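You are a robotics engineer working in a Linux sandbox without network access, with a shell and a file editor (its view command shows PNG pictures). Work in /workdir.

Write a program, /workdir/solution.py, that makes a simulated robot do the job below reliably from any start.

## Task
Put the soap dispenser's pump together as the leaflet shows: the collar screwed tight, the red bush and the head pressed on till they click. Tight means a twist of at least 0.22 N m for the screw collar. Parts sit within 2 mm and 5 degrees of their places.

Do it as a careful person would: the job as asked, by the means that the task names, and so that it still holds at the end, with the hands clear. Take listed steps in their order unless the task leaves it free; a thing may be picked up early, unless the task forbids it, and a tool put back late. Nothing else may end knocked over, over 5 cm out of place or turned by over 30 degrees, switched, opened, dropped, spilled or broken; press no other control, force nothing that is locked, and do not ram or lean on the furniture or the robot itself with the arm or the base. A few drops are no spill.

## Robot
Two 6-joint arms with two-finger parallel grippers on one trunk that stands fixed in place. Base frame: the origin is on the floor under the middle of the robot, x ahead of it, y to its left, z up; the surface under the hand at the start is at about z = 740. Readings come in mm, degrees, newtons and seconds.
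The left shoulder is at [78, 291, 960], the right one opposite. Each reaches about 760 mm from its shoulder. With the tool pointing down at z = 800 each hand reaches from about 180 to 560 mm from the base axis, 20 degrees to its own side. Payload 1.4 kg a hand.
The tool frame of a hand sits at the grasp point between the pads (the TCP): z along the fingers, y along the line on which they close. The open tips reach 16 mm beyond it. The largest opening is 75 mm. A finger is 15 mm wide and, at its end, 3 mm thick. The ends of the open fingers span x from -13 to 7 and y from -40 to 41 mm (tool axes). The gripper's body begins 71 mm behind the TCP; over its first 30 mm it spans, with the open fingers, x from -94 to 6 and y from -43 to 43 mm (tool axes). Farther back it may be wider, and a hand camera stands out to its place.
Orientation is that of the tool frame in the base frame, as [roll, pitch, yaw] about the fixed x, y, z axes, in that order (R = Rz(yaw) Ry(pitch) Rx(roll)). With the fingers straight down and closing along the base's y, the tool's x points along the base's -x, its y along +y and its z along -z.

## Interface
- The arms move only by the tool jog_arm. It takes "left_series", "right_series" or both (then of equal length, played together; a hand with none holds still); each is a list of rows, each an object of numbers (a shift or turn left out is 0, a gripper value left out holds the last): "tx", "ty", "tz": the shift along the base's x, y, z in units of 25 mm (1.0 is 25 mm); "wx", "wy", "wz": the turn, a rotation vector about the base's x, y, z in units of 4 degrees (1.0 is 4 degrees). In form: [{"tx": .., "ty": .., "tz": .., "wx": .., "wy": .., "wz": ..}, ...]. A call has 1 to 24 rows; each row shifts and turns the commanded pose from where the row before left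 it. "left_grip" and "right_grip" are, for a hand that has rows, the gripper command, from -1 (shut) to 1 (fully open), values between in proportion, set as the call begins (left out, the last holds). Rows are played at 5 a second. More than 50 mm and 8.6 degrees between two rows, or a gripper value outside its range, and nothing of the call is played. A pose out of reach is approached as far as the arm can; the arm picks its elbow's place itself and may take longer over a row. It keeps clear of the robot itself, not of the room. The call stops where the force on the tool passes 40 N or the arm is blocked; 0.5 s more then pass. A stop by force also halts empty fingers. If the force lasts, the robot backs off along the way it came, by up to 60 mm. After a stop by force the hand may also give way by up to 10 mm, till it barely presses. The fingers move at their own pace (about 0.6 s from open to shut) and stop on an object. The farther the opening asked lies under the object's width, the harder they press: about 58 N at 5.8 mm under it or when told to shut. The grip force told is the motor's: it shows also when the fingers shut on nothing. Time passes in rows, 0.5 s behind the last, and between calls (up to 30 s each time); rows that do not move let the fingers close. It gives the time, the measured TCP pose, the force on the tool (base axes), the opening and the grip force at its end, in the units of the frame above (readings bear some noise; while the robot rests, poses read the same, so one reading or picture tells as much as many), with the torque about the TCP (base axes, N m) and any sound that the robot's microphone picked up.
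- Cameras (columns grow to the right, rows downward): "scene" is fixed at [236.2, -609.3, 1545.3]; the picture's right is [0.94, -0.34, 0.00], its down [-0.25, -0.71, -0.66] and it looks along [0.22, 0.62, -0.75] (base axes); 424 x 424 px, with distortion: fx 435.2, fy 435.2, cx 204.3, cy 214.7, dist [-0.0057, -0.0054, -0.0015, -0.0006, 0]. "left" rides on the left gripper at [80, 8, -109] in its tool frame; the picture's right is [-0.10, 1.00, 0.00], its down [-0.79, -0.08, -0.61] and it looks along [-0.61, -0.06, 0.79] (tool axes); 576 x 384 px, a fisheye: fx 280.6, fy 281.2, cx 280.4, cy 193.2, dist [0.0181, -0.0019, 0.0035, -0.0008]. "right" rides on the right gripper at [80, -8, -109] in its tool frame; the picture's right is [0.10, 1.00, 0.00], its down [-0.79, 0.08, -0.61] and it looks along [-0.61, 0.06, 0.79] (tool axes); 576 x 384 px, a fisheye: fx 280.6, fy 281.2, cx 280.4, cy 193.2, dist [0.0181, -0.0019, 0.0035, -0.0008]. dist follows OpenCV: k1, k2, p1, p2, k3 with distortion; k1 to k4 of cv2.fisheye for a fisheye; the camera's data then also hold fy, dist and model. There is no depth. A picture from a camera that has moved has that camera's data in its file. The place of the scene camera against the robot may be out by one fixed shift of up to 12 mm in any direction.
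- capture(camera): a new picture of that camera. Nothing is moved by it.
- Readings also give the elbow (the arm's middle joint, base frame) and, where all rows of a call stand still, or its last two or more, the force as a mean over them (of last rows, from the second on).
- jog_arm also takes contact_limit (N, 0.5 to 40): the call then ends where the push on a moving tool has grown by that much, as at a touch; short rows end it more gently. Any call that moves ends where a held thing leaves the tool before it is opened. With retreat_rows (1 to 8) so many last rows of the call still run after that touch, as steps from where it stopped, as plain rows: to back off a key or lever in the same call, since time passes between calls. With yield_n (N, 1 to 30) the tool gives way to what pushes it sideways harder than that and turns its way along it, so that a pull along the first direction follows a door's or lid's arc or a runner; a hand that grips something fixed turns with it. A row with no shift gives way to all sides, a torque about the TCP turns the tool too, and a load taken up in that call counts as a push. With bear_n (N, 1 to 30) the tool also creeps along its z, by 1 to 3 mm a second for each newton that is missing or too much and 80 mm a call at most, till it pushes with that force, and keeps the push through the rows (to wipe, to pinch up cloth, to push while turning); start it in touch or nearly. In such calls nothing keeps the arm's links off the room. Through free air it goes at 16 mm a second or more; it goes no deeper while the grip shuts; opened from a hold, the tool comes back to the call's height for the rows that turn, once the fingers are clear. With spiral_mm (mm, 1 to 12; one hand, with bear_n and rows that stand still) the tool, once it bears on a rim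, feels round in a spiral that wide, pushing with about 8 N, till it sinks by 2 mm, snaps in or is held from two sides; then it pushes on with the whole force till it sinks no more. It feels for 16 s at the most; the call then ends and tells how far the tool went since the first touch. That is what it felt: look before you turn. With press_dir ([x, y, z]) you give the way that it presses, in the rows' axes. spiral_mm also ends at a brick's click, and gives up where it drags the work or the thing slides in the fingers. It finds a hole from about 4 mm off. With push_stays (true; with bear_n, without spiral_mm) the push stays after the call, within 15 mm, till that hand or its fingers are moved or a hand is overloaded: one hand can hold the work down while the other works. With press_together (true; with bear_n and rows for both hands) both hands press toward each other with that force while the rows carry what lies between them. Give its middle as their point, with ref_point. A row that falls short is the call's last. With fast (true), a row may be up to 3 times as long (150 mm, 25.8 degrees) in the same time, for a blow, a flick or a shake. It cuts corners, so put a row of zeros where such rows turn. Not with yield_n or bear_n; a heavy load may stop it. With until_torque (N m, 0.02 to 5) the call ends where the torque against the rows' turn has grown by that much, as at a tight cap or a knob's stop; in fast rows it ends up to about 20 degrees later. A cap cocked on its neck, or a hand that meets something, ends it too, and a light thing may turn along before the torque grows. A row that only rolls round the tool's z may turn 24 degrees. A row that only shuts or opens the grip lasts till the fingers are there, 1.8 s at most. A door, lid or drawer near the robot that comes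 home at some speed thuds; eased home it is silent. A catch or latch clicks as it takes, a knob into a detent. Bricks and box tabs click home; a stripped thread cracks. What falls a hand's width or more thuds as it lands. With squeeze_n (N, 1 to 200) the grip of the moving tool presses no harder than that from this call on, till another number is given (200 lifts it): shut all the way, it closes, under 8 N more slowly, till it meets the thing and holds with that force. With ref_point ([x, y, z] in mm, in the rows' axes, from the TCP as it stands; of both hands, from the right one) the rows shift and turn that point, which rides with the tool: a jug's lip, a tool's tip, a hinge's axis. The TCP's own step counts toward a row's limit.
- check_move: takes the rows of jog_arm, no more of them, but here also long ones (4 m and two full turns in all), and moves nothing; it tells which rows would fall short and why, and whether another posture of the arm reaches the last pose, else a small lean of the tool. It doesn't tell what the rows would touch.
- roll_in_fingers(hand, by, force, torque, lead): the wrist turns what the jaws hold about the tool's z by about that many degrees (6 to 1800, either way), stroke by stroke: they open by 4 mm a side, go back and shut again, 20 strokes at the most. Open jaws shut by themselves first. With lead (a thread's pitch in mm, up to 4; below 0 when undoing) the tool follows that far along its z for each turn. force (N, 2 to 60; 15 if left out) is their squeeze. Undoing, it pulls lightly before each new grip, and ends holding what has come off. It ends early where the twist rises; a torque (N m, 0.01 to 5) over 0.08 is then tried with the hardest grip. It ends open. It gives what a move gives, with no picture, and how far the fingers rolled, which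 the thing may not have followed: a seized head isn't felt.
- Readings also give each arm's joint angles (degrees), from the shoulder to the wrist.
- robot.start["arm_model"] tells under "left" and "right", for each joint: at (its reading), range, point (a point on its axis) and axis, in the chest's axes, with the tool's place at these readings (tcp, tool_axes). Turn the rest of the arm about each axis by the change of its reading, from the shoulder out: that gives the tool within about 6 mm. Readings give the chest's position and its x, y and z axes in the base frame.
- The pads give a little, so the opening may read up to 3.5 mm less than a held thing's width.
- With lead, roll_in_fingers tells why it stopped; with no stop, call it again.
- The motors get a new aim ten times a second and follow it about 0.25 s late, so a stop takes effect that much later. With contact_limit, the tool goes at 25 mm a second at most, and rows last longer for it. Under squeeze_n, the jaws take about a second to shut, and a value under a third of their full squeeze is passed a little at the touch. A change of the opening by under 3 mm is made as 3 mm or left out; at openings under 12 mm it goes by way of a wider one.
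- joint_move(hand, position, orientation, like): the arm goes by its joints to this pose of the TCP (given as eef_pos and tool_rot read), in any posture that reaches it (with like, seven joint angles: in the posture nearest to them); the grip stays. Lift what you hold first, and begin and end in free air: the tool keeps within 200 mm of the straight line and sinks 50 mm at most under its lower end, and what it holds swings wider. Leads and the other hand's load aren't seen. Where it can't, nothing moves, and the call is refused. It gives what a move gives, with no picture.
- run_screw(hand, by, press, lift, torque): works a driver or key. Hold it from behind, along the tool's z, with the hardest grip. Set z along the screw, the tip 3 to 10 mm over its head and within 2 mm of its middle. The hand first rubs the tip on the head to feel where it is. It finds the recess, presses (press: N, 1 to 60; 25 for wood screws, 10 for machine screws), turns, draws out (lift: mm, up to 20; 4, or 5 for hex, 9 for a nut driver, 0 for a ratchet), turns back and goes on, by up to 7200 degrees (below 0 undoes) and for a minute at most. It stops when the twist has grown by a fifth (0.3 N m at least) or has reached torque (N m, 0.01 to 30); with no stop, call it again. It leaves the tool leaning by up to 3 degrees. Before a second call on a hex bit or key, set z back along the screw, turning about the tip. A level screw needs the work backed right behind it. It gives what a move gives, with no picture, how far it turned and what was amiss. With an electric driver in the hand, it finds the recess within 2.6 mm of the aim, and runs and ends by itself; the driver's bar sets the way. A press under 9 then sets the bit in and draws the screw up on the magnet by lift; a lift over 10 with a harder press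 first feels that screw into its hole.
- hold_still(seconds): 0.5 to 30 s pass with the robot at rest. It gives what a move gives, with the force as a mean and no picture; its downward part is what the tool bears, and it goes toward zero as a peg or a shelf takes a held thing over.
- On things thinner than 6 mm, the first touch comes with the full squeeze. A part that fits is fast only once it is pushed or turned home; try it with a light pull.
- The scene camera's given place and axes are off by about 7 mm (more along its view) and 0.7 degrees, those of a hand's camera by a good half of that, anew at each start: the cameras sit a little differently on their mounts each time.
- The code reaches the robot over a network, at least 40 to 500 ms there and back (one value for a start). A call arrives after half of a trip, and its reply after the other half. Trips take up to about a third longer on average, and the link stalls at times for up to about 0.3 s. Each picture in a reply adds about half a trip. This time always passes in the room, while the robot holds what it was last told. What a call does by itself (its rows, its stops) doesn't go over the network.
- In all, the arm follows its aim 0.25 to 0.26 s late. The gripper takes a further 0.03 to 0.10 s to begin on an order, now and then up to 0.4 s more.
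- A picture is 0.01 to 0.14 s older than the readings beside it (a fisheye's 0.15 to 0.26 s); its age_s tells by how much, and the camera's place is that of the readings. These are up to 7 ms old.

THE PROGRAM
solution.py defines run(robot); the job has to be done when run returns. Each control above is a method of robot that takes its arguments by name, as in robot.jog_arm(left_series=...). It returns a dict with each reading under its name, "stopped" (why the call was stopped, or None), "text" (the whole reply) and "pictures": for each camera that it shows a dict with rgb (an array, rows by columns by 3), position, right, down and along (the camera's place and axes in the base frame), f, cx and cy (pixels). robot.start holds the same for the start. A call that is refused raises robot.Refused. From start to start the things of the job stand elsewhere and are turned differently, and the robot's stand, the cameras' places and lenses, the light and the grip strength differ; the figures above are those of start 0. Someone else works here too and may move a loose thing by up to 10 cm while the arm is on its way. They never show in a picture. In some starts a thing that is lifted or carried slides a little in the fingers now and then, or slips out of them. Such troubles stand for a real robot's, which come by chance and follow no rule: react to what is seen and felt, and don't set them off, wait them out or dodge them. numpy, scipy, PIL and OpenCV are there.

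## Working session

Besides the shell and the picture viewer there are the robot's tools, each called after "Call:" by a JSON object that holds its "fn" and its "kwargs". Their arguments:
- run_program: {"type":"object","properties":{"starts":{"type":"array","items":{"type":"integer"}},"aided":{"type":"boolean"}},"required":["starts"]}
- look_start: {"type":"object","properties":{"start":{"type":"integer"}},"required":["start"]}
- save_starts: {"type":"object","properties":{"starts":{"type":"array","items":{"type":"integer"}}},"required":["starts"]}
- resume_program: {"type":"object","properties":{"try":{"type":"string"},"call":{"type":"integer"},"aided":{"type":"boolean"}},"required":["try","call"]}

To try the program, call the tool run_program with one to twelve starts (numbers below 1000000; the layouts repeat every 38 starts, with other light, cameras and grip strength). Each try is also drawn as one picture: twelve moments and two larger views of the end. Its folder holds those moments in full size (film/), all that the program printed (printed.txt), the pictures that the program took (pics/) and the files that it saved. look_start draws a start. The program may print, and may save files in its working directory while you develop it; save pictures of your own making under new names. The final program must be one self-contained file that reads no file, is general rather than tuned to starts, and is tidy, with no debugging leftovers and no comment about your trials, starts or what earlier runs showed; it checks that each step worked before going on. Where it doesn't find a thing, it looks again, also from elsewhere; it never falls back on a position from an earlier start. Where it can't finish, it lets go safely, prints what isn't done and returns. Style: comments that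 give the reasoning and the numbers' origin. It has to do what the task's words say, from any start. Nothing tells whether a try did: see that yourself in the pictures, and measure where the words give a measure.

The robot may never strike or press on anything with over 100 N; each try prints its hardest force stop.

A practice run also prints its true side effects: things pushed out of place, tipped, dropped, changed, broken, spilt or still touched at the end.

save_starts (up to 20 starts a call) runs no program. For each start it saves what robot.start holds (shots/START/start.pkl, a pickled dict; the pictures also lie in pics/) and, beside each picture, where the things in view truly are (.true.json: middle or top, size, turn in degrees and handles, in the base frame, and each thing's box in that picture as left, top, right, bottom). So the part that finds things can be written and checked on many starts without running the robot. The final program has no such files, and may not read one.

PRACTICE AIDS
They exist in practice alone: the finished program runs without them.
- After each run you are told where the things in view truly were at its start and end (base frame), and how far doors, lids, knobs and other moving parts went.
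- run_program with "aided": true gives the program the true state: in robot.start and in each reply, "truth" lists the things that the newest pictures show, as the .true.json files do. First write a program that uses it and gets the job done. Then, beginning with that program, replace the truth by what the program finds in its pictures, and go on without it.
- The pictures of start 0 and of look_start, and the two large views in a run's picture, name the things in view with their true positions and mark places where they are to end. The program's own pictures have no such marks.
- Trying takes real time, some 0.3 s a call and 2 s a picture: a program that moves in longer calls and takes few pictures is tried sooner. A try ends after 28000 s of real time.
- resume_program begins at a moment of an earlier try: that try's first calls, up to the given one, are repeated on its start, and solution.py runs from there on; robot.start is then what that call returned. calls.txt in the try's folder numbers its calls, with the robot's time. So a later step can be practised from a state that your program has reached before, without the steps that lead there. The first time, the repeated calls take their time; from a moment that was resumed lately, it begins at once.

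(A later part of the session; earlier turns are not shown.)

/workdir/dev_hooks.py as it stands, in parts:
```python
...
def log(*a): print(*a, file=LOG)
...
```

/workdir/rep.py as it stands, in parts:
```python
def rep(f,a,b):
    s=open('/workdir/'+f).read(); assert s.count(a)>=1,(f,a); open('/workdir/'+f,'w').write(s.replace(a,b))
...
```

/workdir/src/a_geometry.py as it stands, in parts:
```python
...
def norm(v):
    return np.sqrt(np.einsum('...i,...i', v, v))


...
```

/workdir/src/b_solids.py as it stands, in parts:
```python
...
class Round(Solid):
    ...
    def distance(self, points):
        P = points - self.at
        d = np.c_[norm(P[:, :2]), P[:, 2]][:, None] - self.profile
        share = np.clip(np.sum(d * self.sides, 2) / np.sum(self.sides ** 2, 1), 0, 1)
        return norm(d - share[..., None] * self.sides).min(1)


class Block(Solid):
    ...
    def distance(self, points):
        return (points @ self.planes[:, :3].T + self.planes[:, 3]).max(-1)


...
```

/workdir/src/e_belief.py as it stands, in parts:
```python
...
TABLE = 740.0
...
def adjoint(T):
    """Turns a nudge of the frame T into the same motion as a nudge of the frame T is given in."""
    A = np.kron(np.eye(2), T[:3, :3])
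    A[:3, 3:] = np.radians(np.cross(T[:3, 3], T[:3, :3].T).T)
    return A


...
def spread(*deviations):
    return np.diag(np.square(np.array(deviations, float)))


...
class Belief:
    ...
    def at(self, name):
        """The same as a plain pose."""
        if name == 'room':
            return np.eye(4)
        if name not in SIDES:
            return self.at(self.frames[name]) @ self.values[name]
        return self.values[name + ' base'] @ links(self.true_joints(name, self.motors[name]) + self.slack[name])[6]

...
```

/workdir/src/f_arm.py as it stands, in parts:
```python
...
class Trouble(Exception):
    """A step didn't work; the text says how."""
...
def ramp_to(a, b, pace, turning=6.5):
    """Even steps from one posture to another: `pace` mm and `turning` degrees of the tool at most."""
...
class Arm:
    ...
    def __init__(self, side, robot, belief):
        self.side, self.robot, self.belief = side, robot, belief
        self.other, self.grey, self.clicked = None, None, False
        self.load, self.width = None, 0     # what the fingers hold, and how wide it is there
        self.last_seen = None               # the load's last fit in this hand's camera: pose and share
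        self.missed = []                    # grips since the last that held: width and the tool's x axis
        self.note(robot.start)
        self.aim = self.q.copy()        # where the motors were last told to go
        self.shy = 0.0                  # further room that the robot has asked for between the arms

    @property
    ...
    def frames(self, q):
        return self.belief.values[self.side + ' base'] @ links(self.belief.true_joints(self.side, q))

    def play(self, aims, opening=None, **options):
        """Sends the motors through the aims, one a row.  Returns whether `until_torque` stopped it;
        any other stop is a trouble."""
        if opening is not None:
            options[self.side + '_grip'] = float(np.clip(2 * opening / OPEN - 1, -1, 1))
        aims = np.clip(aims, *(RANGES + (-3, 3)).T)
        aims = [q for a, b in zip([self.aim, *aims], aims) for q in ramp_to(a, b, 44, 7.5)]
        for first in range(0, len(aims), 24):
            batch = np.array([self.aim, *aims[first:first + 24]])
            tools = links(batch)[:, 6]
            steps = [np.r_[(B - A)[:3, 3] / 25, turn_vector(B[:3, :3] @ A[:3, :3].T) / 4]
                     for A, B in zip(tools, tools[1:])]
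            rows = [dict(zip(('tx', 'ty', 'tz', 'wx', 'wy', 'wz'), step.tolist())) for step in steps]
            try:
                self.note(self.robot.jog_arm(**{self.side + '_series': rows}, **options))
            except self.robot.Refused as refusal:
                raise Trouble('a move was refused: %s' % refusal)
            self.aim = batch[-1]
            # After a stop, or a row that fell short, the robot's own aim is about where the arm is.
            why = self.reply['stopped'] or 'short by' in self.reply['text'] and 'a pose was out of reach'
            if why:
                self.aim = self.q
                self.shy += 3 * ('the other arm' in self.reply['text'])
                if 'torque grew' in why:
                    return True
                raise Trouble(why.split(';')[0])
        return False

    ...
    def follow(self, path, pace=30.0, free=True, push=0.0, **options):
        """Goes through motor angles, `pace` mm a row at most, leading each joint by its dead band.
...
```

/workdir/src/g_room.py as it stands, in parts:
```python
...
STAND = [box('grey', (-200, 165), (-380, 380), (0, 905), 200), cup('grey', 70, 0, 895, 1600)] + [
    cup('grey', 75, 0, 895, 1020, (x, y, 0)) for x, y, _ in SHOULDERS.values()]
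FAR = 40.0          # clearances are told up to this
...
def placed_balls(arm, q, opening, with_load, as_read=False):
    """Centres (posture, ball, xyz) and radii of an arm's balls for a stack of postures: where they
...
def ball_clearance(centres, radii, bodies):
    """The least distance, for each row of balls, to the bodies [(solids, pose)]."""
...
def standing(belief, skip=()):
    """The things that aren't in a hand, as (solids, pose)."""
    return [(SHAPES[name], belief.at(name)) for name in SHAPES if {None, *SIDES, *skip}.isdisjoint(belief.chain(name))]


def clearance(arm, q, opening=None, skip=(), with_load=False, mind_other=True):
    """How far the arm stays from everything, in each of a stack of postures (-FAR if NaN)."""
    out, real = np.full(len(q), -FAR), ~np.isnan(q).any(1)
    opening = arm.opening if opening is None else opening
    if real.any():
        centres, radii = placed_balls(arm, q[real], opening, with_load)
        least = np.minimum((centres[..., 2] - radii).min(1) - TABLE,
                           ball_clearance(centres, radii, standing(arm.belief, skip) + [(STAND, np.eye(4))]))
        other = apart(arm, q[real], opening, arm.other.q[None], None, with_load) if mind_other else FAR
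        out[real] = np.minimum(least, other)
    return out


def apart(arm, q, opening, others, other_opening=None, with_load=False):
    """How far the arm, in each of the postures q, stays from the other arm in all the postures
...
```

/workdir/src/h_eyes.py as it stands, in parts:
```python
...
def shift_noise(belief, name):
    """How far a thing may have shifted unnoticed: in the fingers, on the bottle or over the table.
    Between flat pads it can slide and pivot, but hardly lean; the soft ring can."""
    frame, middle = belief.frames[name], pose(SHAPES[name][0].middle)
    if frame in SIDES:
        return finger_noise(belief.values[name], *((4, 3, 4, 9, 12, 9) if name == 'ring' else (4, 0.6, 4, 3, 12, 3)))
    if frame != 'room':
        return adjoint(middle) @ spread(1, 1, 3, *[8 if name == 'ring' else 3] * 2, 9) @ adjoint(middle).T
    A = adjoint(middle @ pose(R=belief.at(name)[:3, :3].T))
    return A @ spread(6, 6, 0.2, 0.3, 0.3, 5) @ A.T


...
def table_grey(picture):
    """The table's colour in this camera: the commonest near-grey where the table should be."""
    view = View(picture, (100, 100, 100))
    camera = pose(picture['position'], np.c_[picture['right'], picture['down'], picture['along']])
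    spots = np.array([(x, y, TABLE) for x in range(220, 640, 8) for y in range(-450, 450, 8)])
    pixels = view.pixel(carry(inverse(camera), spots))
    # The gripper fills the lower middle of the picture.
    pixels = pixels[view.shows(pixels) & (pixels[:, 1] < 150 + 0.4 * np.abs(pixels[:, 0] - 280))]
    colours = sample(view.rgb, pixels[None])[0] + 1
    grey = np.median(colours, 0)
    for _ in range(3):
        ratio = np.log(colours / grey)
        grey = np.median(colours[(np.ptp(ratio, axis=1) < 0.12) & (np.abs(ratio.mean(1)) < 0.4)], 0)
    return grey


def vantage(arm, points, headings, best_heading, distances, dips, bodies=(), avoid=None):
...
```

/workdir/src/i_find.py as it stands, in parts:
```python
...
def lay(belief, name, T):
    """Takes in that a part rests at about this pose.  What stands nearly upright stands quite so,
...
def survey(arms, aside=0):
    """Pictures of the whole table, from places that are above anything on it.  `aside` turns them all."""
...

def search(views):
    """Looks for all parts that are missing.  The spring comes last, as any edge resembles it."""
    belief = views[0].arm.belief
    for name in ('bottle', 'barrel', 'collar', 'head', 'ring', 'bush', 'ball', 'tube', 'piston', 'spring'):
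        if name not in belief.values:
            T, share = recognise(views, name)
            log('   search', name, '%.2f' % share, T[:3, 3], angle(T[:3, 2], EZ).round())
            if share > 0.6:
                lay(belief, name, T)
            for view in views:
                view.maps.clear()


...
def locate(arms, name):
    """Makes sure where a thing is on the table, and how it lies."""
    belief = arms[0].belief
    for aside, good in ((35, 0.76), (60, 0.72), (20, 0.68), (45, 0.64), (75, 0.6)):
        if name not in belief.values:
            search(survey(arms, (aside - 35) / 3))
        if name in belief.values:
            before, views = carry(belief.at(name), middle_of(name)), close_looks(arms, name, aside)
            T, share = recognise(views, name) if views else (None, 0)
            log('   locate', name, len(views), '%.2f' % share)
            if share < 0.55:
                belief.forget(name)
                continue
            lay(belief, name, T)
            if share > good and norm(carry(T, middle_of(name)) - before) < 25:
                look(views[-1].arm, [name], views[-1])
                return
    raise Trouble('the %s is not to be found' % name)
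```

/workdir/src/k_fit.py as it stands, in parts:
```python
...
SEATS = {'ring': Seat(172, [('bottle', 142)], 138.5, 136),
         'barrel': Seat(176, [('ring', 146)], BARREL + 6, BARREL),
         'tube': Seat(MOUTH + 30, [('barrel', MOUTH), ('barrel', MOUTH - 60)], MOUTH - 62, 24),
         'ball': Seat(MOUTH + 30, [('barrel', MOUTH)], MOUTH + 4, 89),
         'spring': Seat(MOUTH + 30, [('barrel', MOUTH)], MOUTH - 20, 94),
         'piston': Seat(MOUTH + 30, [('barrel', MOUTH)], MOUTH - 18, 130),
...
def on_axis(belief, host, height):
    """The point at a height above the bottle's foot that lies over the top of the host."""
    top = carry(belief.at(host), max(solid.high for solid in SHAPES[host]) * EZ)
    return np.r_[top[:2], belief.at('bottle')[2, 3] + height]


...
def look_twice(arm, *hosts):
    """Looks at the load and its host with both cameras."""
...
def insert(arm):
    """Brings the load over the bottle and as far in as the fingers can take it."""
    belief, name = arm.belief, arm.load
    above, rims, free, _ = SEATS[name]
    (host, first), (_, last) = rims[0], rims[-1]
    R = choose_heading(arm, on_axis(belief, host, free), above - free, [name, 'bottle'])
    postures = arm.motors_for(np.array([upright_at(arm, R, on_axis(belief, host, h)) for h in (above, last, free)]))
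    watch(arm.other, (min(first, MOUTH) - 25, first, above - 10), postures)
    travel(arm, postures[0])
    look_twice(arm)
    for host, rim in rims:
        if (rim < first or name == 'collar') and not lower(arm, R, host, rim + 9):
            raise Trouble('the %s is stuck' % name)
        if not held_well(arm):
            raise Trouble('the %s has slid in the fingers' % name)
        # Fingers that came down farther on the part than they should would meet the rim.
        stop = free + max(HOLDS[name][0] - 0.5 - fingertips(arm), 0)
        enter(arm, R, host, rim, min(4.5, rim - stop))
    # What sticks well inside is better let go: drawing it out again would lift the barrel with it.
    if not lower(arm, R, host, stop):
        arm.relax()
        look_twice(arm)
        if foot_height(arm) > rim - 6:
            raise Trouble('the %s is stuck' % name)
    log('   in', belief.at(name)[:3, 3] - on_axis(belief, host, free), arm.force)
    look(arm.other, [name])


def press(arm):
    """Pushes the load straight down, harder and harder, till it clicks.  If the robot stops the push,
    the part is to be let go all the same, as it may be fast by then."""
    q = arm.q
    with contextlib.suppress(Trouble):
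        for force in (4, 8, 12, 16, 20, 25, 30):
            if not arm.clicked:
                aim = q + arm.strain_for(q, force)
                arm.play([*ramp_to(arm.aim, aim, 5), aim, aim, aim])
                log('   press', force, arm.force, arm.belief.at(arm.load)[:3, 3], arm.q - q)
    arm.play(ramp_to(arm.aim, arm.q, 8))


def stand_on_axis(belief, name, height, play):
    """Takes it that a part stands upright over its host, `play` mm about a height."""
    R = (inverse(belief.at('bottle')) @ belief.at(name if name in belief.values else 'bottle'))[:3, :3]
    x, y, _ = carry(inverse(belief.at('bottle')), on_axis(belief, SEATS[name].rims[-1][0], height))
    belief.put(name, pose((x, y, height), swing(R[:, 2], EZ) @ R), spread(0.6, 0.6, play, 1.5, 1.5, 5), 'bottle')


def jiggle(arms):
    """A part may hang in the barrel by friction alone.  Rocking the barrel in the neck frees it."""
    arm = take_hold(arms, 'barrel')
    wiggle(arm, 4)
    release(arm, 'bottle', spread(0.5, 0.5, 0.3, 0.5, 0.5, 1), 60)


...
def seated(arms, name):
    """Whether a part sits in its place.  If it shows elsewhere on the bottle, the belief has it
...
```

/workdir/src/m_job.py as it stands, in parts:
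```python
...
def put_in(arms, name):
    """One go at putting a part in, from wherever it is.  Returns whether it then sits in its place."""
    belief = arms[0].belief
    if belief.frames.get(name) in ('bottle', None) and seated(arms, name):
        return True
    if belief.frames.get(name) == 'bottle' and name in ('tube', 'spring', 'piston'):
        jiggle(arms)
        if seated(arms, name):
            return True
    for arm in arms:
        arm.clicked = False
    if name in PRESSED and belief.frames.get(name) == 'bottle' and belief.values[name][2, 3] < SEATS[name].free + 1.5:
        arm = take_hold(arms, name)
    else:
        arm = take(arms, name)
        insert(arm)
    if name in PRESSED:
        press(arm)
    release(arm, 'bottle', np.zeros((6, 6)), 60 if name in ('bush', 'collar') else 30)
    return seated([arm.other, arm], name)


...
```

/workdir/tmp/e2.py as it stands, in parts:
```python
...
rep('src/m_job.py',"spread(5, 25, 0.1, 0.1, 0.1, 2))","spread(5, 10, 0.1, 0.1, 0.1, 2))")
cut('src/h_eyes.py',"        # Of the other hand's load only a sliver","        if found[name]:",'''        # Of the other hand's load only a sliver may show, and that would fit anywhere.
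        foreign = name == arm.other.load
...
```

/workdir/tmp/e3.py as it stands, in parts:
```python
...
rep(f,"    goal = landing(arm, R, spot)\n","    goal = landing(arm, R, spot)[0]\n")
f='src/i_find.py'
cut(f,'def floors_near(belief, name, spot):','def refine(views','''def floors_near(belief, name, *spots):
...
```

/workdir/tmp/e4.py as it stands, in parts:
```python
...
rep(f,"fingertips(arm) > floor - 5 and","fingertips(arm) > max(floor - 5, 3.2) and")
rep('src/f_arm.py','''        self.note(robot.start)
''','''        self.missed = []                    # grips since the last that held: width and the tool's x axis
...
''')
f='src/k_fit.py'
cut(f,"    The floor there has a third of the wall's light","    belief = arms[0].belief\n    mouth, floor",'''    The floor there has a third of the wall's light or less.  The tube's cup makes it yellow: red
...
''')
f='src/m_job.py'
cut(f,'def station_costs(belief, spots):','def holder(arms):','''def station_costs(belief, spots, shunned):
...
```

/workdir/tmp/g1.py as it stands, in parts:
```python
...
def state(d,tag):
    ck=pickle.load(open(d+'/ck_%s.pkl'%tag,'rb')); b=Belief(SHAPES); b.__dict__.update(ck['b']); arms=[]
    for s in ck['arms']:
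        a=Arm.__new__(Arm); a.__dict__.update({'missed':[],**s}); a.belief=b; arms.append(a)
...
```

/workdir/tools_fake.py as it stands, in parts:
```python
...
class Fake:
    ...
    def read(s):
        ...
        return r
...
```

```bash
cd /workdir && grep -h "robot's body" runs/*/log.txt | cut -c1-200 | sort | uniq -c | sort -rn | head -5; grep -l "robot's body" runs/*/log.txt; cat dev_hooks.py | head -80; cat tmp/b2.py tmp/g1.py
```

```text
      1 left hand would fall short: row 1, 2 (row 1: the arm would meet the robot's body; short by 35.0 mm and 0.0 degrees; no clear posture reaches the last pose from here)
      1    ! 774 jog_arm None | right hand out of reach, approached as far as the arm can: row 1 (row 1: the arm would meet the robot's body; short by 22.0 mm and 7.0 degrees)
      1    ! 771 jog_arm None | right hand out of reach, approached as far as the arm can: row 1 (row 1: the arm would meet the robot's body; short by 22.0 mm and 7.0 degrees)
      1    ! 768 jog_arm None | right hand out of reach, approached as far as the arm can: row 1 (row 1: the arm would meet the robot's body; short by 21.0 mm and 6.0 degrees)
      1    ! 765 jog_arm None | right hand out of reach, approached as far as the arm can: row 13 (row 13: the arm would meet the robot's body; short by 4.0 mm and 1.0 degrees)
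runs/012_start4/log.txt
runs/063_start311/log.txt
runs/065_start378/log.txt


# ---------------------------------------------------------------- development hooks
import os, pickle, time, sys
np.set_printoptions(suppress=True, linewidth=200, precision=2)
LOG = open('log.txt', 'w', buffering=1)
def log(*a): print(*a, file=LOG)
NAMES={'soap dispenser':'bottle','seal ring':'ring','pump barrel':'barrel','dip tube':'tube','valve ball':'ball','pump spring':'spring','pump piston':'piston','guide bush':'bush','screw collar':'collar','pump head':'head','leaflet':'leaflet'}
def tname(t): return NAMES.get(t['name']) or {320:'long',256:'short'}.get(int(t['size'][0]),t['name'])
HALF=dict(bottle=71,ring=5,barrel=40,tube=35,ball=6,spring=18,piston=33.5,bush=7.5,collar=11.4,head=13,long=37,short=31,leaflet=133)
def tpose(t):
    n=tname(t); T=pose([*t['centre'][:2],t['foot_top_z'][0]],turn(t['yaw']*EZ))
    if n=='head': T=T@pose([0,13,0],turn(-90*EZ))
    if n=='leaflet': T=T@pose([0,-96,0],turn(90*EZ))
    return T
class Spy:
    def __init__(s,robot): s.robot=robot; s.start=robot.start; s.Refused=robot.Refused; s.calls=0; s.truth={}; s.pics=0; s.t0=time.time(); s.take(robot.start)
    def take(s,r):
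        for t in r.get('truth') or []: s.truth[tname(t)]=t
    def __getattr__(s,n):
        def call(**k):
            if s.calls>BUDGET[0]: raise SystemError('call budget')
            r=getattr(s.robot,n)(**k); s.calls+=1; s.take(r)
            if n=='capture': s.pics+=1; s.last_pic=r['pictures'][k['camera']]
            odd=' / '.join(l for l in r['text'].split('\n') if l and not l.startswith(('left_','right_','chest','t:','truth','head pan','left joints','right joints')))
            if n!='capture' and (r.get('stopped') or odd): log('   !',s.calls,n,r.get('stopped'),'|',odd[:400])
            return r
        return call
BUDGET=[2500]; SPY=[None]; SHOTS=[]
def picture(view,marks,tag,crop=25,size=420):
    im=(255*np.clip(view.rgb[:,:,::-1]/200,0,1)**.75).astype(np.uint8); lo=np.zeros(2,int)
    marks=[m for m in marks if len(m[0])]
    if crop is not None and marks:
        U=np.vstack([m[0] for m in marks if m[2]] or [m[0] for m in marks]); lo=np.maximum(U.min(0)-crop,0).astype(int); hi=(U.max(0)+crop).astype(int); im=im[lo[1]:hi[1],lo[0]:hi[0]]
    z=size/max(im.shape[:2]); im=cv2.resize(im,None,fx=z,fy=z,interpolation=cv2.INTER_CUBIC)
    for U,c,_ in marks:
        for u in (U-lo+.5)*z-.5: cv2.circle(im,(int(round(u[0])),int(round(u[1]))),0,c,-1)
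    im=np.ascontiguousarray(im[::-1,::-1]); cv2.putText(im,tag,(2,12),cv2.FONT_HERSHEY_SIMPLEX,.42,(0,255,255),1,cv2.LINE_AA)
    os.makedirs('ov',exist_ok=True); cv2.imwrite('ov/%03d.jpg'%SPY[0].pics,im,[cv2.IMWRITE_JPEG_QUALITY,92])
_fit_thing=fit_thing; _look=look; MARKS=[]
def fit_thing(arm,view,name,noise=0.0):
    seen,f=_fit_thing(arm,view,name,noise); ok=f.count>0
    log('      fit',name+'*'*(np.ndim(noise)>0),f.count,'share %.2f surprise %.1f'%(f.share,f.surprise),gap(seen.T,f.T))
    if ok and MARKS is not None:
        u=f.outline.project(f.T)[0]; main=name not in('long','short','leaflet','bottle')
        MARKS.extend([(u[f.found>.5],(0,255,0),main),(u[f.found<=.5],(0,0,255),main)])
    return seen,f
def look(arm,names,view=None,steady=()):
    view=view or arm.photo(); MARKS.clear(); arm.__dict__.setdefault('last_seen',None); b=arm.belief
    log('   look #%d'%SPY[0].pics,arm.side,'call',SPY[0].calls)
    r=_look(arm,names,view,steady); picture(view,MARKS,'%d %s %s'%(SPY[0].pics,arm.side,','.join(names)))
    pickle.dump(dict(grey=arm.grey,side=arm.side,names=names,camera=b.camera(arm.side).T,things={n:b.at(n) for n in SHAPES if b.chain(n)[-1]},tools={a.side:(a.tool,a.opening) for a in (arm,arm.other)},truth=dict(SPY[0].truth)),open('ov/%03d.pkl'%SPY[0].pics,'wb'))
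    return r
def compare(b,names):
    for n in names:
        t=SPY[0].truth.get(n)
        if t and b.chain(n)[-1]:
            T=b.at(n); log('      %-7s belief'%n,carry(T,[13*(n=='head'),0,HALF[n]]),'tilt %.1f'%angle(T[:3,2],EZ),'sd',np.sqrt(np.diag(b.doubt(b.where(n))))[:3],'truth',t['centre'],t['tilt'],t['foot_top_z'])

_play=Arm.play; FL=open('forces.txt','w',buffering=1)
def play(self,aims,opening=None,**o):
    r=_play(self,aims,opening,**o)
    if not r: print(self.side,*np.r_[self.aim,self.q,self.sag(self.q)+np.zeros(6),self.force,self.reply[self.side+'_moment']].round(3),file=FL)
    return r
Arm.play=play
exec(open('/workdir/tmp/g1.py').read())
b,arms,truth=state('runs/063_start311','bottle'); arm=arms[0]
q=np.array([[-85.053,-2.41,112.82,71.212,-21.333,-93.025]])
for read in (True,False):
    c,r=placed_balls(arm,q,75,False,read); c=c[0]
    for k,s in enumerate(STAND):
        d=s.distance(c)-r; i=d.argmin(); print(read,k,'%.1f'%d[i],i,c[i],r[i])
print(arm.frames(q)[0,6])
import sys; sys.path.insert(0,'/workdir')
import numpy as np, tools_dev, pickle, cv2, itertools, json, glob, os, time
tools_dev.load(globals()); log=print
np.set_printoptions(suppress=True,precision=2,linewidth=200)
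def state(d,tag):
    ck=pickle.load(open(d+'/ck_%s.pkl'%tag,'rb')); b=Belief(SHAPES); b.__dict__.update(ck['b']); arms=[]
    for s in ck['arms']:
        a=Arm.__new__(Arm); a.__dict__.update({'missed':[],**s}); a.belief=b; arms.append(a)
    arms[0].other,arms[1].other=arms[1],arms[0]
    return b,arms,ck['truth']
```

```bash
cd /workdir && awk '/CHECKPOINT bush/{f=1} /CHECKPOINT collar/{f=0} f' runs/065_start378/log.txt | grep -v "fit \|look #\|still\|try " | cut -c1-170 | head -90; echo ......; awk '/CHECKPOINT head/{f=1} f' runs/065_start378/log.txt | grep -v "fit \|look #\|still\|try " | cut -c1-170 | sed -n 6,40p
```

```text
CHECKPOINT bush call 331 real 652 cpu 130
   locate bush 2 0.96
      bush    belief [ 588.81 -330.69  747.55] tilt 0.0 sd [0.9  0.83 0.45] truth [585.0, -327.0, 747.0] 0 [740.0, 755.0]
grasp bush right cost 3.6 opening 35 pitch 25
   at grip [-0.12  0.02  0.39  0.03 -0.04  0.03]
   shut 20.2 26.7
   in hand bush lean 25 tips 8.2 opening 20.2 [10.03 -0.01 22.83]
   in hand bush lean 25 tips 8.2 opening 20.2 [10.02 -0.01 22.83]
   lined up 0.7 [-0.17  0.75  4.66] tilt 0.5
   dipped [-0.08  0.8   0.26] [-2.3 -2.   2.3]
   dipped [2.84 3.5  0.69] [-1.4  0.   2. ]
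   lined up 0.6 [0.24 0.4  5.41] tilt 0.1
   dipped [0.92 1.09 0.17] [-4.3 -4.   1.2]
   dipped [3.25 3.07 0.62] [-1.5 -0.3  2.8]
   lined up 0.7 [0.34 0.41 4.63] tilt 0.4
   dipped [0.64 0.52 0.33] [-1.5 -1.4  1.8]
   dipped [1.46 1.05 0.66] [1.5 1.4 3. ]
   dipped [ 1.21  0.02 -5.21] [1.2 0.5 1.2]
   lower [4.3  1.84 5.71] [2.1 2.4 2.3]
   lower [1.96 1.63 6.13] [-0.5 -1.   1.7]
   lower [-1.27 -0.59 -0.79] [0.7 1.6 1.4]
   lower [-0.26 -0.41  2.23] [0.  0.2 0.7]
   lower [-0.15  0.07  0.61] [ 0.1 -1.7  0.6]
   in hand bush lean 25 tips 8.2 opening 20.2 [10.03 -0.01 22.81]
      swing bush 111 0.37 False [-0.88 -0.15  0.97  0.06  0.19  0.04]
TROUBLE ('bush',) the bush is not to be seen in the hand
   in hand bush lean 25 tips 8.2 opening 20.2 [10.03 -0.01 22.81]
   in hand bush lean 25 tips 8.2 opening 20.2 [10.03 -0.01 22.81]
TROUBLE ('bush',) the piston is not to be seen in its place
   in hand bush lean 25 tips 8.2 opening 20.2 [10.03 -0.01 22.81]
   in hand bush lean 25 tips 8.2 opening 20.2 [10.03 -0.01 22.82]
TROUBLE ('bush',) the piston is not to be seen in its place
   landing 24 tilt 1 drop 0
   landing 24 tilt 1 drop 0
   down [ 369.65 -209.65  740.93] tilt 0 [-4.7 -0.8  8.6]
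   seated piston [True, None] [  0.32   0.45 131.33] tilt 7.9
SEATED piston False
      piston  belief [350.09  -1.26 906.43] tilt 7.9 sd [1.11 1.83 0.67] truth [344.0, -2.0, 904.0] 9 [869.0, 938.0]
      bottle  belief [353.2    1.42 812.92] tilt 0.2 sd [0.87 0.82 0.25] truth [346.0, 2.0, 811.0] 0 [740.0, 882.0]
grasp barrel right cost 5.7 opening 45.5 pitch 15
   at grip [ 0.14  0.58  0.65  0.14 -0.07 -2.47]
   shut 32.0 8.3
   seated piston [True, True] [  0.26  -0.45 128.42] tilt 5.1
SEATED piston True
      piston  belief [351.29  -2.37 903.5 ] tilt 5.1 sd [1.   0.8  0.67] truth [344.0, -1.0, 904.0] 7 [869.0, 938.0]
      bottle  belief [352.91   0.47 812.71] tilt 0.2 sd [0.86 0.8  0.25] truth [346.0, 2.0, 811.0] 0 [740.0, 882.0]
   locate bush 2 0.95
      bush    belief [ 371.97 -209.29  747.73] tilt 0.0 sd [0.78 0.71 0.45] truth [366.0, -206.0, 747.0] 0 [740.0, 755.0]
grasp bush right cost 1.8 opening 35 pitch 15
   at grip [-0.44 -0.1  -0.4  -0.05  0.23 -0.79]
   shut 20.2 27.3
   in hand bush lean 15 tips 7.3 opening 20.2 [ 6.18  0.03 22.96]
   in hand bush lean 16 tips 7.0 opening 20.2 [ 6.35  0.03 22.6 ]
   lined up 0.6 [0.58 0.62 5.71] tilt 0.4
   dipped [ 0.28  0.12 -4.56] [-2.8 -2.8 -0.9]
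   lower [ 0.1  -1.75 -3.44] [1.8 3.  1.3]
   lower [ 1.23 -0.73 -0.97] [0.9 1.4 0.2]
   lower [1.88 0.64 1.63] [1.3 0.5 1.3]
   in hand bush lean 16 tips 7.1 opening 20.2 [ 6.2   0.08 22.73]
   lined up 0.6 [0.47 0.46 5.41] tilt 0.1
   dipped [ 0.5  -0.08 -2.89] [-4.1 -3.7 -1.3]
   in [ 0.5  -0.08 -0.89] [-4.1 -3.7 -1.3]
   press 4 [-2.9  -2.41  1.48] [353.22  -1.16 894.74] [-0.14  0.18  0.06 -0.02 -0.24 -0.01]
   press 8 [0.86 1.66 7.41] [353.    -1.39 894.09] [-0.13  0.19  0.19 -0.13 -0.24 -0.  ]
   ! 507 jog_arm None | heard: snap
   press 12 [0.31 1.04 9.91] [353.07  -1.38 892.59] [-0.07  0.32  0.32 -0.33 -0.21 -0.08]
   seated bush [True, True] [ -0.02  -0.18 152.86] tilt 0.6
SEATED bush True
      bush    belief [353.08  -0.63 902.03] tilt 0.6 sd [0.9  0.72 0.44] truth [346.0, 1.0, 900.0] 0 [892.0, 907.0]
      bottle  belief [352.91  -0.1  812.67] tilt 0.2 sd [0.82 0.74 0.23] truth [346.0, 2.0, 811.0] 0 [740.0, 882.0]
......
   shut 30.8 26.5
      swing head 146 0.74 False [ 1.76  1.18 -0.86  0.71 -0.08  0.01]
   in hand head lean 25 tips 12.6 opening 30.8 [10.16  0.05 27.7 ]
   in hand head lean 26 tips 12.7 opening 30.8 [10.32 -0.01 27.64]
   lined up 0.7 [0.12 0.49 3.93] tilt 0.4
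   dipped [ 0.61 -0.05 -0.24] [-1.8  2.   0.3]
   dipped [ 3.06 -1.52 -0.39] [ 1.4 -1.4  1.3]
   lined up 0.6 [0.43 0.12 4.31] tilt 0.6
   dipped [ 0.9  -0.28 -0.54] [-2.6  2.5  1.9]
   dipped [ 2.05 -1.58 -4.23] [ 1.4 -1.2  1.9]
   in [ 2.05 -1.58 -1.23] [ 1.4 -1.2  1.9]
   press 4 [ 1.18 -1.82  3.02] [347.27  -7.87 927.75] [ 0.02  0.45  0.56  0.5   0.04 -0.06]
   press 8 [ 0.33 -0.71  5.55] [346.42  -8.04 926.75] [ 0.    0.5   0.7   0.4   0.25 -0.02]
   press 12 [-0.39  0.08  9.18] [346.88  -8.41 925.93] [-0.07  0.54  0.85  0.1   0.04 -0.1 ]
   press 16 [-0.51 -0.13 12.59] [346.99  -7.12 925.21] [-0.2   0.67  0.76  0.42 -0.29 -0.01]
   press 20 [-0.48 -0.73 17.03] [346.63  -6.21 924.44] [-0.15  0.73  0.8   0.56 -0.4   0.01]
   press 25 [-0.95 -0.77 20.84] [345.59  -4.43 922.08] [-0.22  1.    0.81  0.94 -0.58  0.08]
   press 30 [ 0.1  -2.75 24.5 ] [344.9   -3.13 917.72] [-0.14  1.49  0.97  0.99 -0.63  0.32]
   seated head [False, False] [ -4.65  -6.3  188.  ] tilt 0.2
SEATED head False
      bottle  belief [351.16  -2.19 812.59] tilt 0.2 sd [0.75 0.71 0.22] truth [346.0, 2.0, 811.0] 0 [740.0, 882.0]
   seated head [False, False] [ -4.69  -6.26 188.  ] tilt 0.2
SEATED head False
      bottle  belief [351.18  -2.26 812.59] tilt 0.2 sd [0.75 0.7  0.22] truth [346.0, 2.0, 811.0] 0 [740.0, 882.0]
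   search head 0.75 [ 177.7  -446.26  766.23] 179.0
   ! 741 jog_arm None | right hand out of reach, approached as far as the arm can: row 5 (row 5: the arm would meet the robot's body; short by 11.0 mm and 2.0 degrees)
TROUBLE ('head',) a pose was out of reach
   ! 746 jog_arm None | right hand out of reach, approached as far as the arm can: row 18 (row 18: the arm would meet the robot's body; short by 14.0 mm and 4.0 degrees)
TROUBLE ('head',) a pose was out of reach
   ! 751 jog_arm None | right hand out of reach, approached as far as the arm can: row 19 (row 19: the arm would meet the robot's body; short by 7.0 mm and 3.0 degrees)
TROUBLE ('head',) a pose was out of reach
   ! 757 jog_arm None | right hand out of reach, approached as far as the arm can: row 20 (row 20: the arm would meet the robot's body; short by 7.0 mm and 3.0 degrees)
TROUBLE ('head',) a pose was out of reach
   ! 762 jog_arm None | right hand out of reach, approached as far as the arm can: row 20 (row 20: the arm would meet the robot's body; short by 19.0 mm and 6.0 degrees)
TROUBLE ('head',) a pose was out of reach
```

```bash
cd /workdir && cat > tmp/p1.py <<'E'
import glob,re,numpy as np
def nums(s): return np.array([float(x) for x in re.findall(r'-?\d+\.?\d*',s)])
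for part in ('head','bush'):
    out=[]
    for f in sorted(glob.glob('runs/0[56]*/log.txt')):
        L=open(f).read().split('\n'); pr=[]; cur=None; snap=False
        for i,l in enumerate(L):
            if l.startswith('CHECKPOINT'): cur=l.split()[1]
            if cur!=part: continue
            if l.startswith('   press'): pr.append(nums(l.split('[')[2])[:3])
            if 'heard: snap' in l: snap=True
            if l.startswith('      bottle  belief') and pr:
                b=nums(l.split('[')[1])[:3]; d=[np.hypot(*(p-b)[:2]) for p in pr]
                out.append((max(d),d[0],len(pr),snap,pr[0][2]-b[2]+71,pr[-1][2]-b[2]+71,f[5:-8])); pr=[]; snap=False
    out.sort(reverse=True); print(part,len(out),'median %.1f'%np.median([o[0] for o in out]),'steps',np.bincount([o[2] for o in out]))
    for o in out[:9]: print('  max %.1f first %.1f n %d %s z %.1f -> %.1f %s'%o)
    print('  no snap',[(o[6],round(o[0],1)) for o in out if not o[3]])
E
python3 tmp/p1.py; grep -A3 "robot's body" runs/065_start378/calls.txt | head -5; sed -n 739,742p runs/065_start378/calls.txt | cut -c1-300; tail -5 runs/065_start378/forces.txt | cut -c1-120
```

```text
head 69 median 2.5 steps [ 0  0  0 14 53  0  1  1]
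  max 7.7 first 5.7 n 4 True z 186.9 -> 181.0 061_start255
  max 7.6 first 6.9 n 7 False z 186.2 -> 176.1 065_start378
  max 5.9 first 5.9 n 4 True z 187.7 -> 182.1 054_start201
  max 5.7 first 2.9 n 3 True z 187.7 -> 183.4 062_start284
  max 5.3 first 5.3 n 4 True z 187.5 -> 181.7 052_start110
  max 5.0 first 4.1 n 4 True z 187.3 -> 181.5 061_start256
  max 5.0 first 5.0 n 4 True z 187.6 -> 181.7 058_start214
  max 4.8 first 4.8 n 4 True z 187.6 -> 182.4 064_start352
  max 4.2 first 4.2 n 4 True z 187.9 -> 182.5 058_start213
  no snap [('065_start378', np.float64(7.6))]
bush 72 median 1.6 steps [ 0  0  0 55  7  4  3  3]
  max 7.8 first 1.0 n 7 False z 155.4 -> 144.3 064_start359
  max 6.5 first 1.3 n 7 True z 154.2 -> 143.4 061_start257
  max 5.6 first 1.7 n 7 True z 153.2 -> 145.4 065_start365
  max 5.4 first 2.2 n 3 True z 152.7 -> 148.8 058_start212
  max 4.6 first 2.5 n 5 True z 155.1 -> 148.8 061_start254
  max 3.8 first 0.9 n 6 True z 153.4 -> 146.3 054_start201
  max 3.6 first 3.6 n 3 True z 152.9 -> 149.9 051_start28
  max 3.6 first 2.4 n 3 True z 152.3 -> 149.7 062_start258
  max 3.6 first 1.7 n 6 True z 154.0 -> 147.0 065_start367
  no snap [('064_start359', np.float64(7.8))]
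739 1228.5 s capture
740 1237.0 s jog_arm
741 1238.7 s jog_arm
742 1240.0 s jog_arm
right -42.867 8.881 145.48 -5.188 -2.266 2.094 -42.866 8.876 145.492 -5.183 -2.267 2.094 0.0 0.0 0.0 0.0 0.0 0.0 1.27 -0
left 10.117 -7.968 101.273 71.764 2.278 9.491 10.117 -7.961 101.232 71.792 2.278 9.491 0.0 0.0 0.0 0.0 0.0 0.0 -0.29 -0.
right -42.866 8.876 145.492 -5.183 -2.267 2.094 -42.874 8.905 145.505 -5.213 -2.262 2.089 0.0 0.0 0.0 0.0 0.0 0.0 0.96 -
left 8.92 -7.142 102.222 70.701 2.568 8.554 8.924 -7.436 101.489 71.131 2.365 8.366 0.0 0.0 0.0 0.0 0.0 0.0 -0.3 0.1 0.7
right -8.92 -8.102 101.422 71.261 -2.615 -9.054 -8.469 -7.464 101.263 71.854 -2.696 -8.395 0.0 0.0 0.0 0.0 0.0 0.0 0.4 -
```

```bash
cd /workdir && cat > tmp/b3.py <<'E'
exec(open('/workdir/tmp/g1.py').read())
b,arms,truth=state('runs/065_start378','head'); arm=arms[1]
rows=[l.split() for l in open('runs/065_start378/forces.txt') if l.startswith('right')]
Q=np.array([[float(x) for x in r[7:13]] for r in rows])[-60:]
seen=[]
for q in Q:
    if any(norm(q-s)<3 for s in seen): continue
    seen.append(q)
    c,r=placed_balls(arm,q[None],75,False,True); c=c[0]
    d=np.array([s.distance(c)-r for s in STAND]); k,i=np.unravel_index(d.argmin(),d.shape)
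    if d.min()<45: print(q,'solid',k,'%.1f'%d.min(),'ball',i,c[i],r[i])
E
OMP_NUM_THREADS=1 python3 tmp/b3.py; python3 - <<'E'
import re
s=open('/workdir/src/b_solids.py').read()
print(s[s.index('def box'):][:900])
E
```

```text
[-42.72   7.21 147.15  16.42  -2.21 -19.97] solid 0 10.1 ball 150 [ 113.28 -416.08  880.61] 26.0
[-51.32  -2.58 151.41  16.38  25.51  70.79] solid 0 36.2 ball 9 [ 188.21 -460.15  973.61] 44.0
[-48.11  -1.07 150.41  17.79  24.88  60.72] solid 0 30.9 ball 9 [ 198.94 -454.93  971.67] 44.0
[-49.72  -0.39 149.11  18.4   18.17  59.28] solid 0 34.8 ball 152 [ 211.83 -409.17  911.94] 12.0
[-46.01  -5.6  149.23  21.09  13.89  51.37] solid 0 26.1 ball 150 [ 217.09 -348.36  895.05] 26.0
[-42.9    8.97 145.42  -5.2   -2.3    2.08] solid 0 14.9 ball 150 [ 188.32 -420.89  850.68] 26.0
def box(colour, xs, ys, zs, spacing=1.0):
    return Block(colour, [(x, y, z) for x in xs for y in ys for z in zs], spacing)


def cup(colour, outer, inner, low, high, at=(0, 0, 0)):
    return Round(colour, [(inner, low), (outer, low), (outer, high), (inner, high)], at)


def hidden(points, eye, bodies):
    """Which points the bodies [(solids, pose)] hide from the eye."""
    out = np.zeros(len(points), bool)
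    for solids, T in bodies:
        back = inverse(T)
        P, e = carry(back, points), carry(back, eye)
        sight = unit(P - e)
        for solid in solids:
            near = ~out & (norm(np.cross(sight, solid.middle - e)) < solid.extent)
            if near.any():
                out[near] = solid.blocks(P[near], e)
    return out
```

View /workdir/start0/pics/000_scene.png

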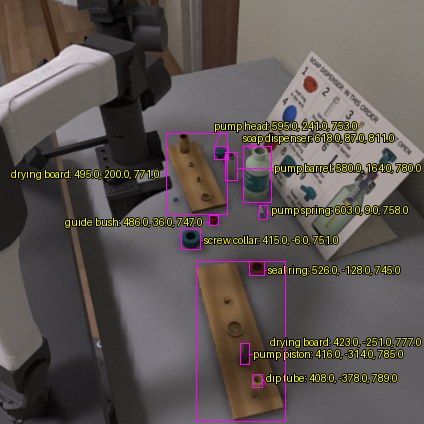

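```bash
cd /workdir && cat > tmp/e1.py <<'E'
import sys; sys.path.insert(0,'/workdir')
from rep import *
# piston pivots about its foot
rep('src/h_eyes.py',"""    Between flat pads it can slide and pivot, but hardly lean; the soft ring can.\"\"\"
""","""    Between flat pads it can slide and pivot, but hardly lean; the soft ring can.  The piston
    leans about its foot in the barrel, by up to 10 degrees.\"\"\"
""")
rep('src/h_eyes.py',"""    if frame != 'room':
        return adjoint(middle)""","""    if frame != 'room' and name == 'piston':
        return spread(1, 1, 3, 6, 6, 9)
    if frame != 'room':
        return adjoint(middle)""")
rep('src/k_fit.py',"""    (host, first), (_, last) = rims[0], rims[-1]
""","""    (host, first), (_, last) = rims[0], rims[-1]
    # However the piston leant before, the bush has stood it upright.
    if name == 'head':
        stand_on_axis(belief, 'piston', SEATS['piston'].rest, 1)
""")
rep('src/k_fit.py',"""    arm.play(ramp_to(arm.aim, arm.q, 8))


def stand_on_axis""","""    arm.play(ramp_to(arm.aim, arm.q, 8))
    # A head that is beside the stem would fall if it were let go.
    if arm.load == 'head' and not arm.clicked:
        look_twice(arm)
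        if norm((arm.belief.at('head')[:3, 3] - on_axis(arm.belief, 'barrel', 0))[:2]) > 4:
            raise Trouble('the head has missed the stem')


def stand_on_axis""")
rep('src/m_job.py',"""    if belief.frames.get(name) == 'bottle' and name in ('tube', 'spring', 'piston'):
        jiggle(arms)
        if seated(arms, name):
            return True
""","""    for _ in range(3):
        if belief.frames.get(name) == 'bottle' and name in ('tube', 'spring', 'piston'):
            jiggle(arms)
            if seated(arms, name):
                return True
""")
rep('src/i_find.py','''def search(views):
    """Looks for all parts that are missing.  The spring comes last, as any edge resembles it."""''','''def search(views, wanted=None):
    """Looks for all parts that are missing.  The spring comes last, as any edge resembles it.
    For the wanted one a doubtful match will do, as close looks will follow."""''')
rep('src/i_find.py',"            if share > 0.6:\n                lay(","            if share > (0.45 if name == wanted else 0.6):\n                lay(")
rep('src/i_find.py',"search(survey(arms, (aside - 35) / 3))","search(survey(arms, (aside - 35) / 3), name)")
rep('src/f_arm.py',"""        self.shy = 0.0                  # further room that the robot has asked for between the arms
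""","""        self.shy = self.wary = 0.0      # further room that the robot has asked for: from the other arm, from its body
""")
rep('src/f_arm.py',"""                self.shy += 3 * ('the other arm' in self.reply['text'])
""","""                self.shy += 3 * ('the other arm' in self.reply['text'])
                self.wary = min(self.wary + 10 * ("robot's body" in self.reply['text']), 30)
""")
rep('src/g_room.py',"""        least = np.minimum((centres[..., 2] - radii).min(1) - TABLE,
                           ball_clearance(centres, radii, standing(arm.belief, skip) + [(STAND, np.eye(4))]))
        other = apart(arm, q[real], opening, arm.other.q[None], None, with_load) if mind_other else FAR
        out[real] = np.minimum(least, other)
""","""        least = np.min([(centres[..., 2] - radii).min(1) - TABLE,
                        ball_clearance(centres, radii, standing(arm.belief, skip)),
                        ball_clearance(centres, radii + arm.wary, [(STAND, np.eye(4))])], 0)
        other = apart(arm, q[real], opening, arm.other.q[None], None, with_load) if mind_other else FAR
        out[real] = np.minimum(least, other)
""")
rep('tmp/g1.py',"{'missed':[],**s}","{'missed':[],'wary':0.0,**s}")
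E
python3 tmp/e1.py && python3 build.py dev_hooks.py dev_run.py runs/065_start378/ck_head.pkl; sed -n 1,12p runs/065_start378/calls.txt | head -3; ls runs/065_start378 | head -30
```

```text
runs/065_start378/ck_head.pkl resume at call 641
2895 lines
1 0.1 s capture
2 0.7 s capture
3 3.5 s jog_arm
calls.txt
ck_ball.pkl
ck_barrel.pkl
ck_bottle.pkl
ck_bush.pkl
ck_collar.pkl
ck_head.pkl
ck_piston.pkl
ck_ring.pkl
ck_screw.pkl
ck_spring.pkl
ck_tube.pkl
film
film.png
forces.txt
log.txt
ov
pics
printed.txt
solution.py
```

Call:
{"fn": "resume_program", "kwargs": {"try": "065_start378", "call": 641, "aided": true}}

```text
start 378: the program ran to its end; ended at 1157 s after 51 calls; force stops 0; side effects: none; picture: runs/066_start378/film.png
truly, at the start (base frame, mm): soap dispenser middle [431.0, -108.0, 811.0], turned 3.0 degrees; seal ring middle [466.0, -285.0, 757.0], turned 93.0 degrees; pump barrel middle [432.0, 113.0, 780.0], turned -14.0 degrees; dip tube middle [493.0, -467.0, 789.0], turned -91.0 degrees; pump spring middle [588.0, -127.0, 758.0], turned -92.0 degrees; pump piston middle [494.0, -403.0, 785.0], turned -91.0 degrees; guide bush middle [585.0, -327.0, 747.0], turned -60.0 degrees; screw collar middle [561.0, -489.0, 751.0], turned -52.0 degrees; pump head middle [605.0, 207.0, 753.0], turned 42.0 degrees; drying board middle [495.0, -339.0, 777.0], turned -91.0 degrees; drying board middle [505.0, 100.0, 771.0], turned -90.0 degrees
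truly, at the end (base frame, mm): soap dispenser middle [345.0, 2.0, 811.0], turned 32.0 degrees; pump barrel middle [346.0, 2.0, 858.0], turned -57.0 degrees; pump piston middle [346.0, 3.0, 903.0], turned -61.0 degrees; guide bush middle [346.0, 2.0, 900.0], turned -30.0 degrees; screw collar middle [345.0, 2.0, 880.0], turned -2.0 degrees; pump head middle [348.0, -10.0, 937.0], turned 9.0 degrees; drying board middle [494.0, -339.0, 777.0], turned -91.0 degrees; drying board middle [505.0, 100.0, 771.0], turned -90.0 degrees
The pump is put together.
```

```bash
cd /workdir && grep -v "look #\|still\|try " runs/066_start378/log.txt | cut -c1-150 | sed -n '/in hand head/,$p' | head -50; cat sm.sh
```

```text
   in hand head lean 27 tips 14.5 opening 30.8 [12.49 -0.05 28.55]
      fit bottle 32 share 1.03 surprise 1.7 [-0.2   2.33 -1.15  0.03  0.18  0.15]
      fit barrel 37 share 0.77 surprise 2.5 [ 1.4  -0.04 -0.48  0.06  0.19  0.12]
      fit collar 119 share 0.97 surprise 1.3 [-2.34  1.54  1.05  0.3   0.24 -0.11]
      fit head 149 share 0.93 surprise 2.7 [-0.04  1.6   0.44 -1.63  0.57  0.21]
   in hand head lean 28 tips 14.5 opening 30.8 [12.55 -0.06 28.64]
      fit piston 67 share 0.89 surprise 1.8 [ 1.39 -0.18  1.02  1.72 -0.26 -0.05]
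      fit head 150 share 0.90 surprise 2.9 [-2.19  3.17  0.41  1.83  0.75  0.5 ]
      fit piston 55 share 0.89 surprise 1.0 [-0.51 -0.43  0.33 -0.72  0.44  0.06]
      fit piston 58 share 0.84 surprise 1.1 [ 0.61  0.44  0.57  0.2  -0.2   0.47]
      fit head 151 share 0.92 surprise 2.3 [-2.24  3.08 -0.14  1.59  0.96  0.18]
      fit piston 55 share 0.89 surprise 0.5 [-0.23 -0.17  0.06 -0.15  0.17 -0.04]
   lined up 0.6 [0.1  0.01 5.86] tilt 0.6
   dipped [-0.38  0.63 -3.54] [-0.6  0.3 -0.6]
   in [-0.38  0.63 -0.54] [-0.6  0.3 -0.6]
      fit head 154 share 0.91 surprise 2.0 [-1.73  2.2  -0.49  1.41  0.99  0.22]
   press 4 [-0.09 -0.43  0.89] [350.39   3.7  929.98] [-0.01  0.46  0.2   0.57 -0.09  0.03]
   press 8 [-0.13  0.09  3.63] [350.61   3.6  928.39] [-0.06  0.65  0.29  0.34 -0.05  0.09]
   press 12 [ 0.26 -1.04  6.6 ] [351.33   3.16 926.39] [ 0.04  0.87  0.44 -0.03 -0.14  0.09]
   ! 683 jog_arm None | heard: snap
   press 16 [ 1.45 -1.25 11.29] [352.13   2.99 925.04] [-0.06  1.07  0.47 -0.23 -0.27  0.04]
      fit bottle 33 share 1.07 surprise 0.9 [ 2.51  2.4  -0.85  0.5  -0.48 -0.03]
      fit head 176 share 0.84 surprise 1.1 [-1.37  1.05 -2.35  0.02  0.27 -0.55]
      fit bottle 72 share 0.79 surprise 0.9 [ 0.19 -1.22 -0.4  -0.12 -0.04 -0.04]
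      fit head 179 share 0.88 surprise 2.0 [-0.67 -0.44 -0.28  0.08 -0.92  0.42]
   seated head [True, True] [  1.27   0.02 185.45] tilt 0.4
SEATED head True
      head    belief [355.04 -12.41 940.04] tilt 0.4 sd [0.77 0.83 0.42] truth [348.0, -10.0, 937.0] 0 [925.0, 950.0]
      bottle  belief [351.26   0.51 812.6 ] tilt 0.2 sd [0.81 0.79 0.22] truth [345.0, 2.0, 811.0] 0 [740.0, 882.0]
time 91.57105779647827 calls 692 cpu 23.218091333
#!/bin/bash
# sm.sh run : one-screen summary
for d in /workdir/runs/$1*; do echo "== ${d##*/} $(cat $d/printed.txt | head -c 150 | tr '\n' ' ') $(grep '^time' $d/log.txt | awk '{printf "real %.0f calls %d",$2,$4}')"
grep -E "^TROUBLE|SEATED.*False|  lost|SHORT|thud|left the tool|  attempt|Error|would meet" $d/log.txt | sed "s/^ *! [0-9]* jog_arm//; s/[(']//g; s/,)//; s/TROUBLE/T/; s/  */ /g; s/.*would meet/GUARD/" | cut -c1-90 | awk '{if(!($0 in c))o[n++]=$0; c[$0]++} END{for(i=0;i<n&&i<'${2:-10}';i++)printf "   %dx %s\n",c[o[i]],o[i]}'; done
```

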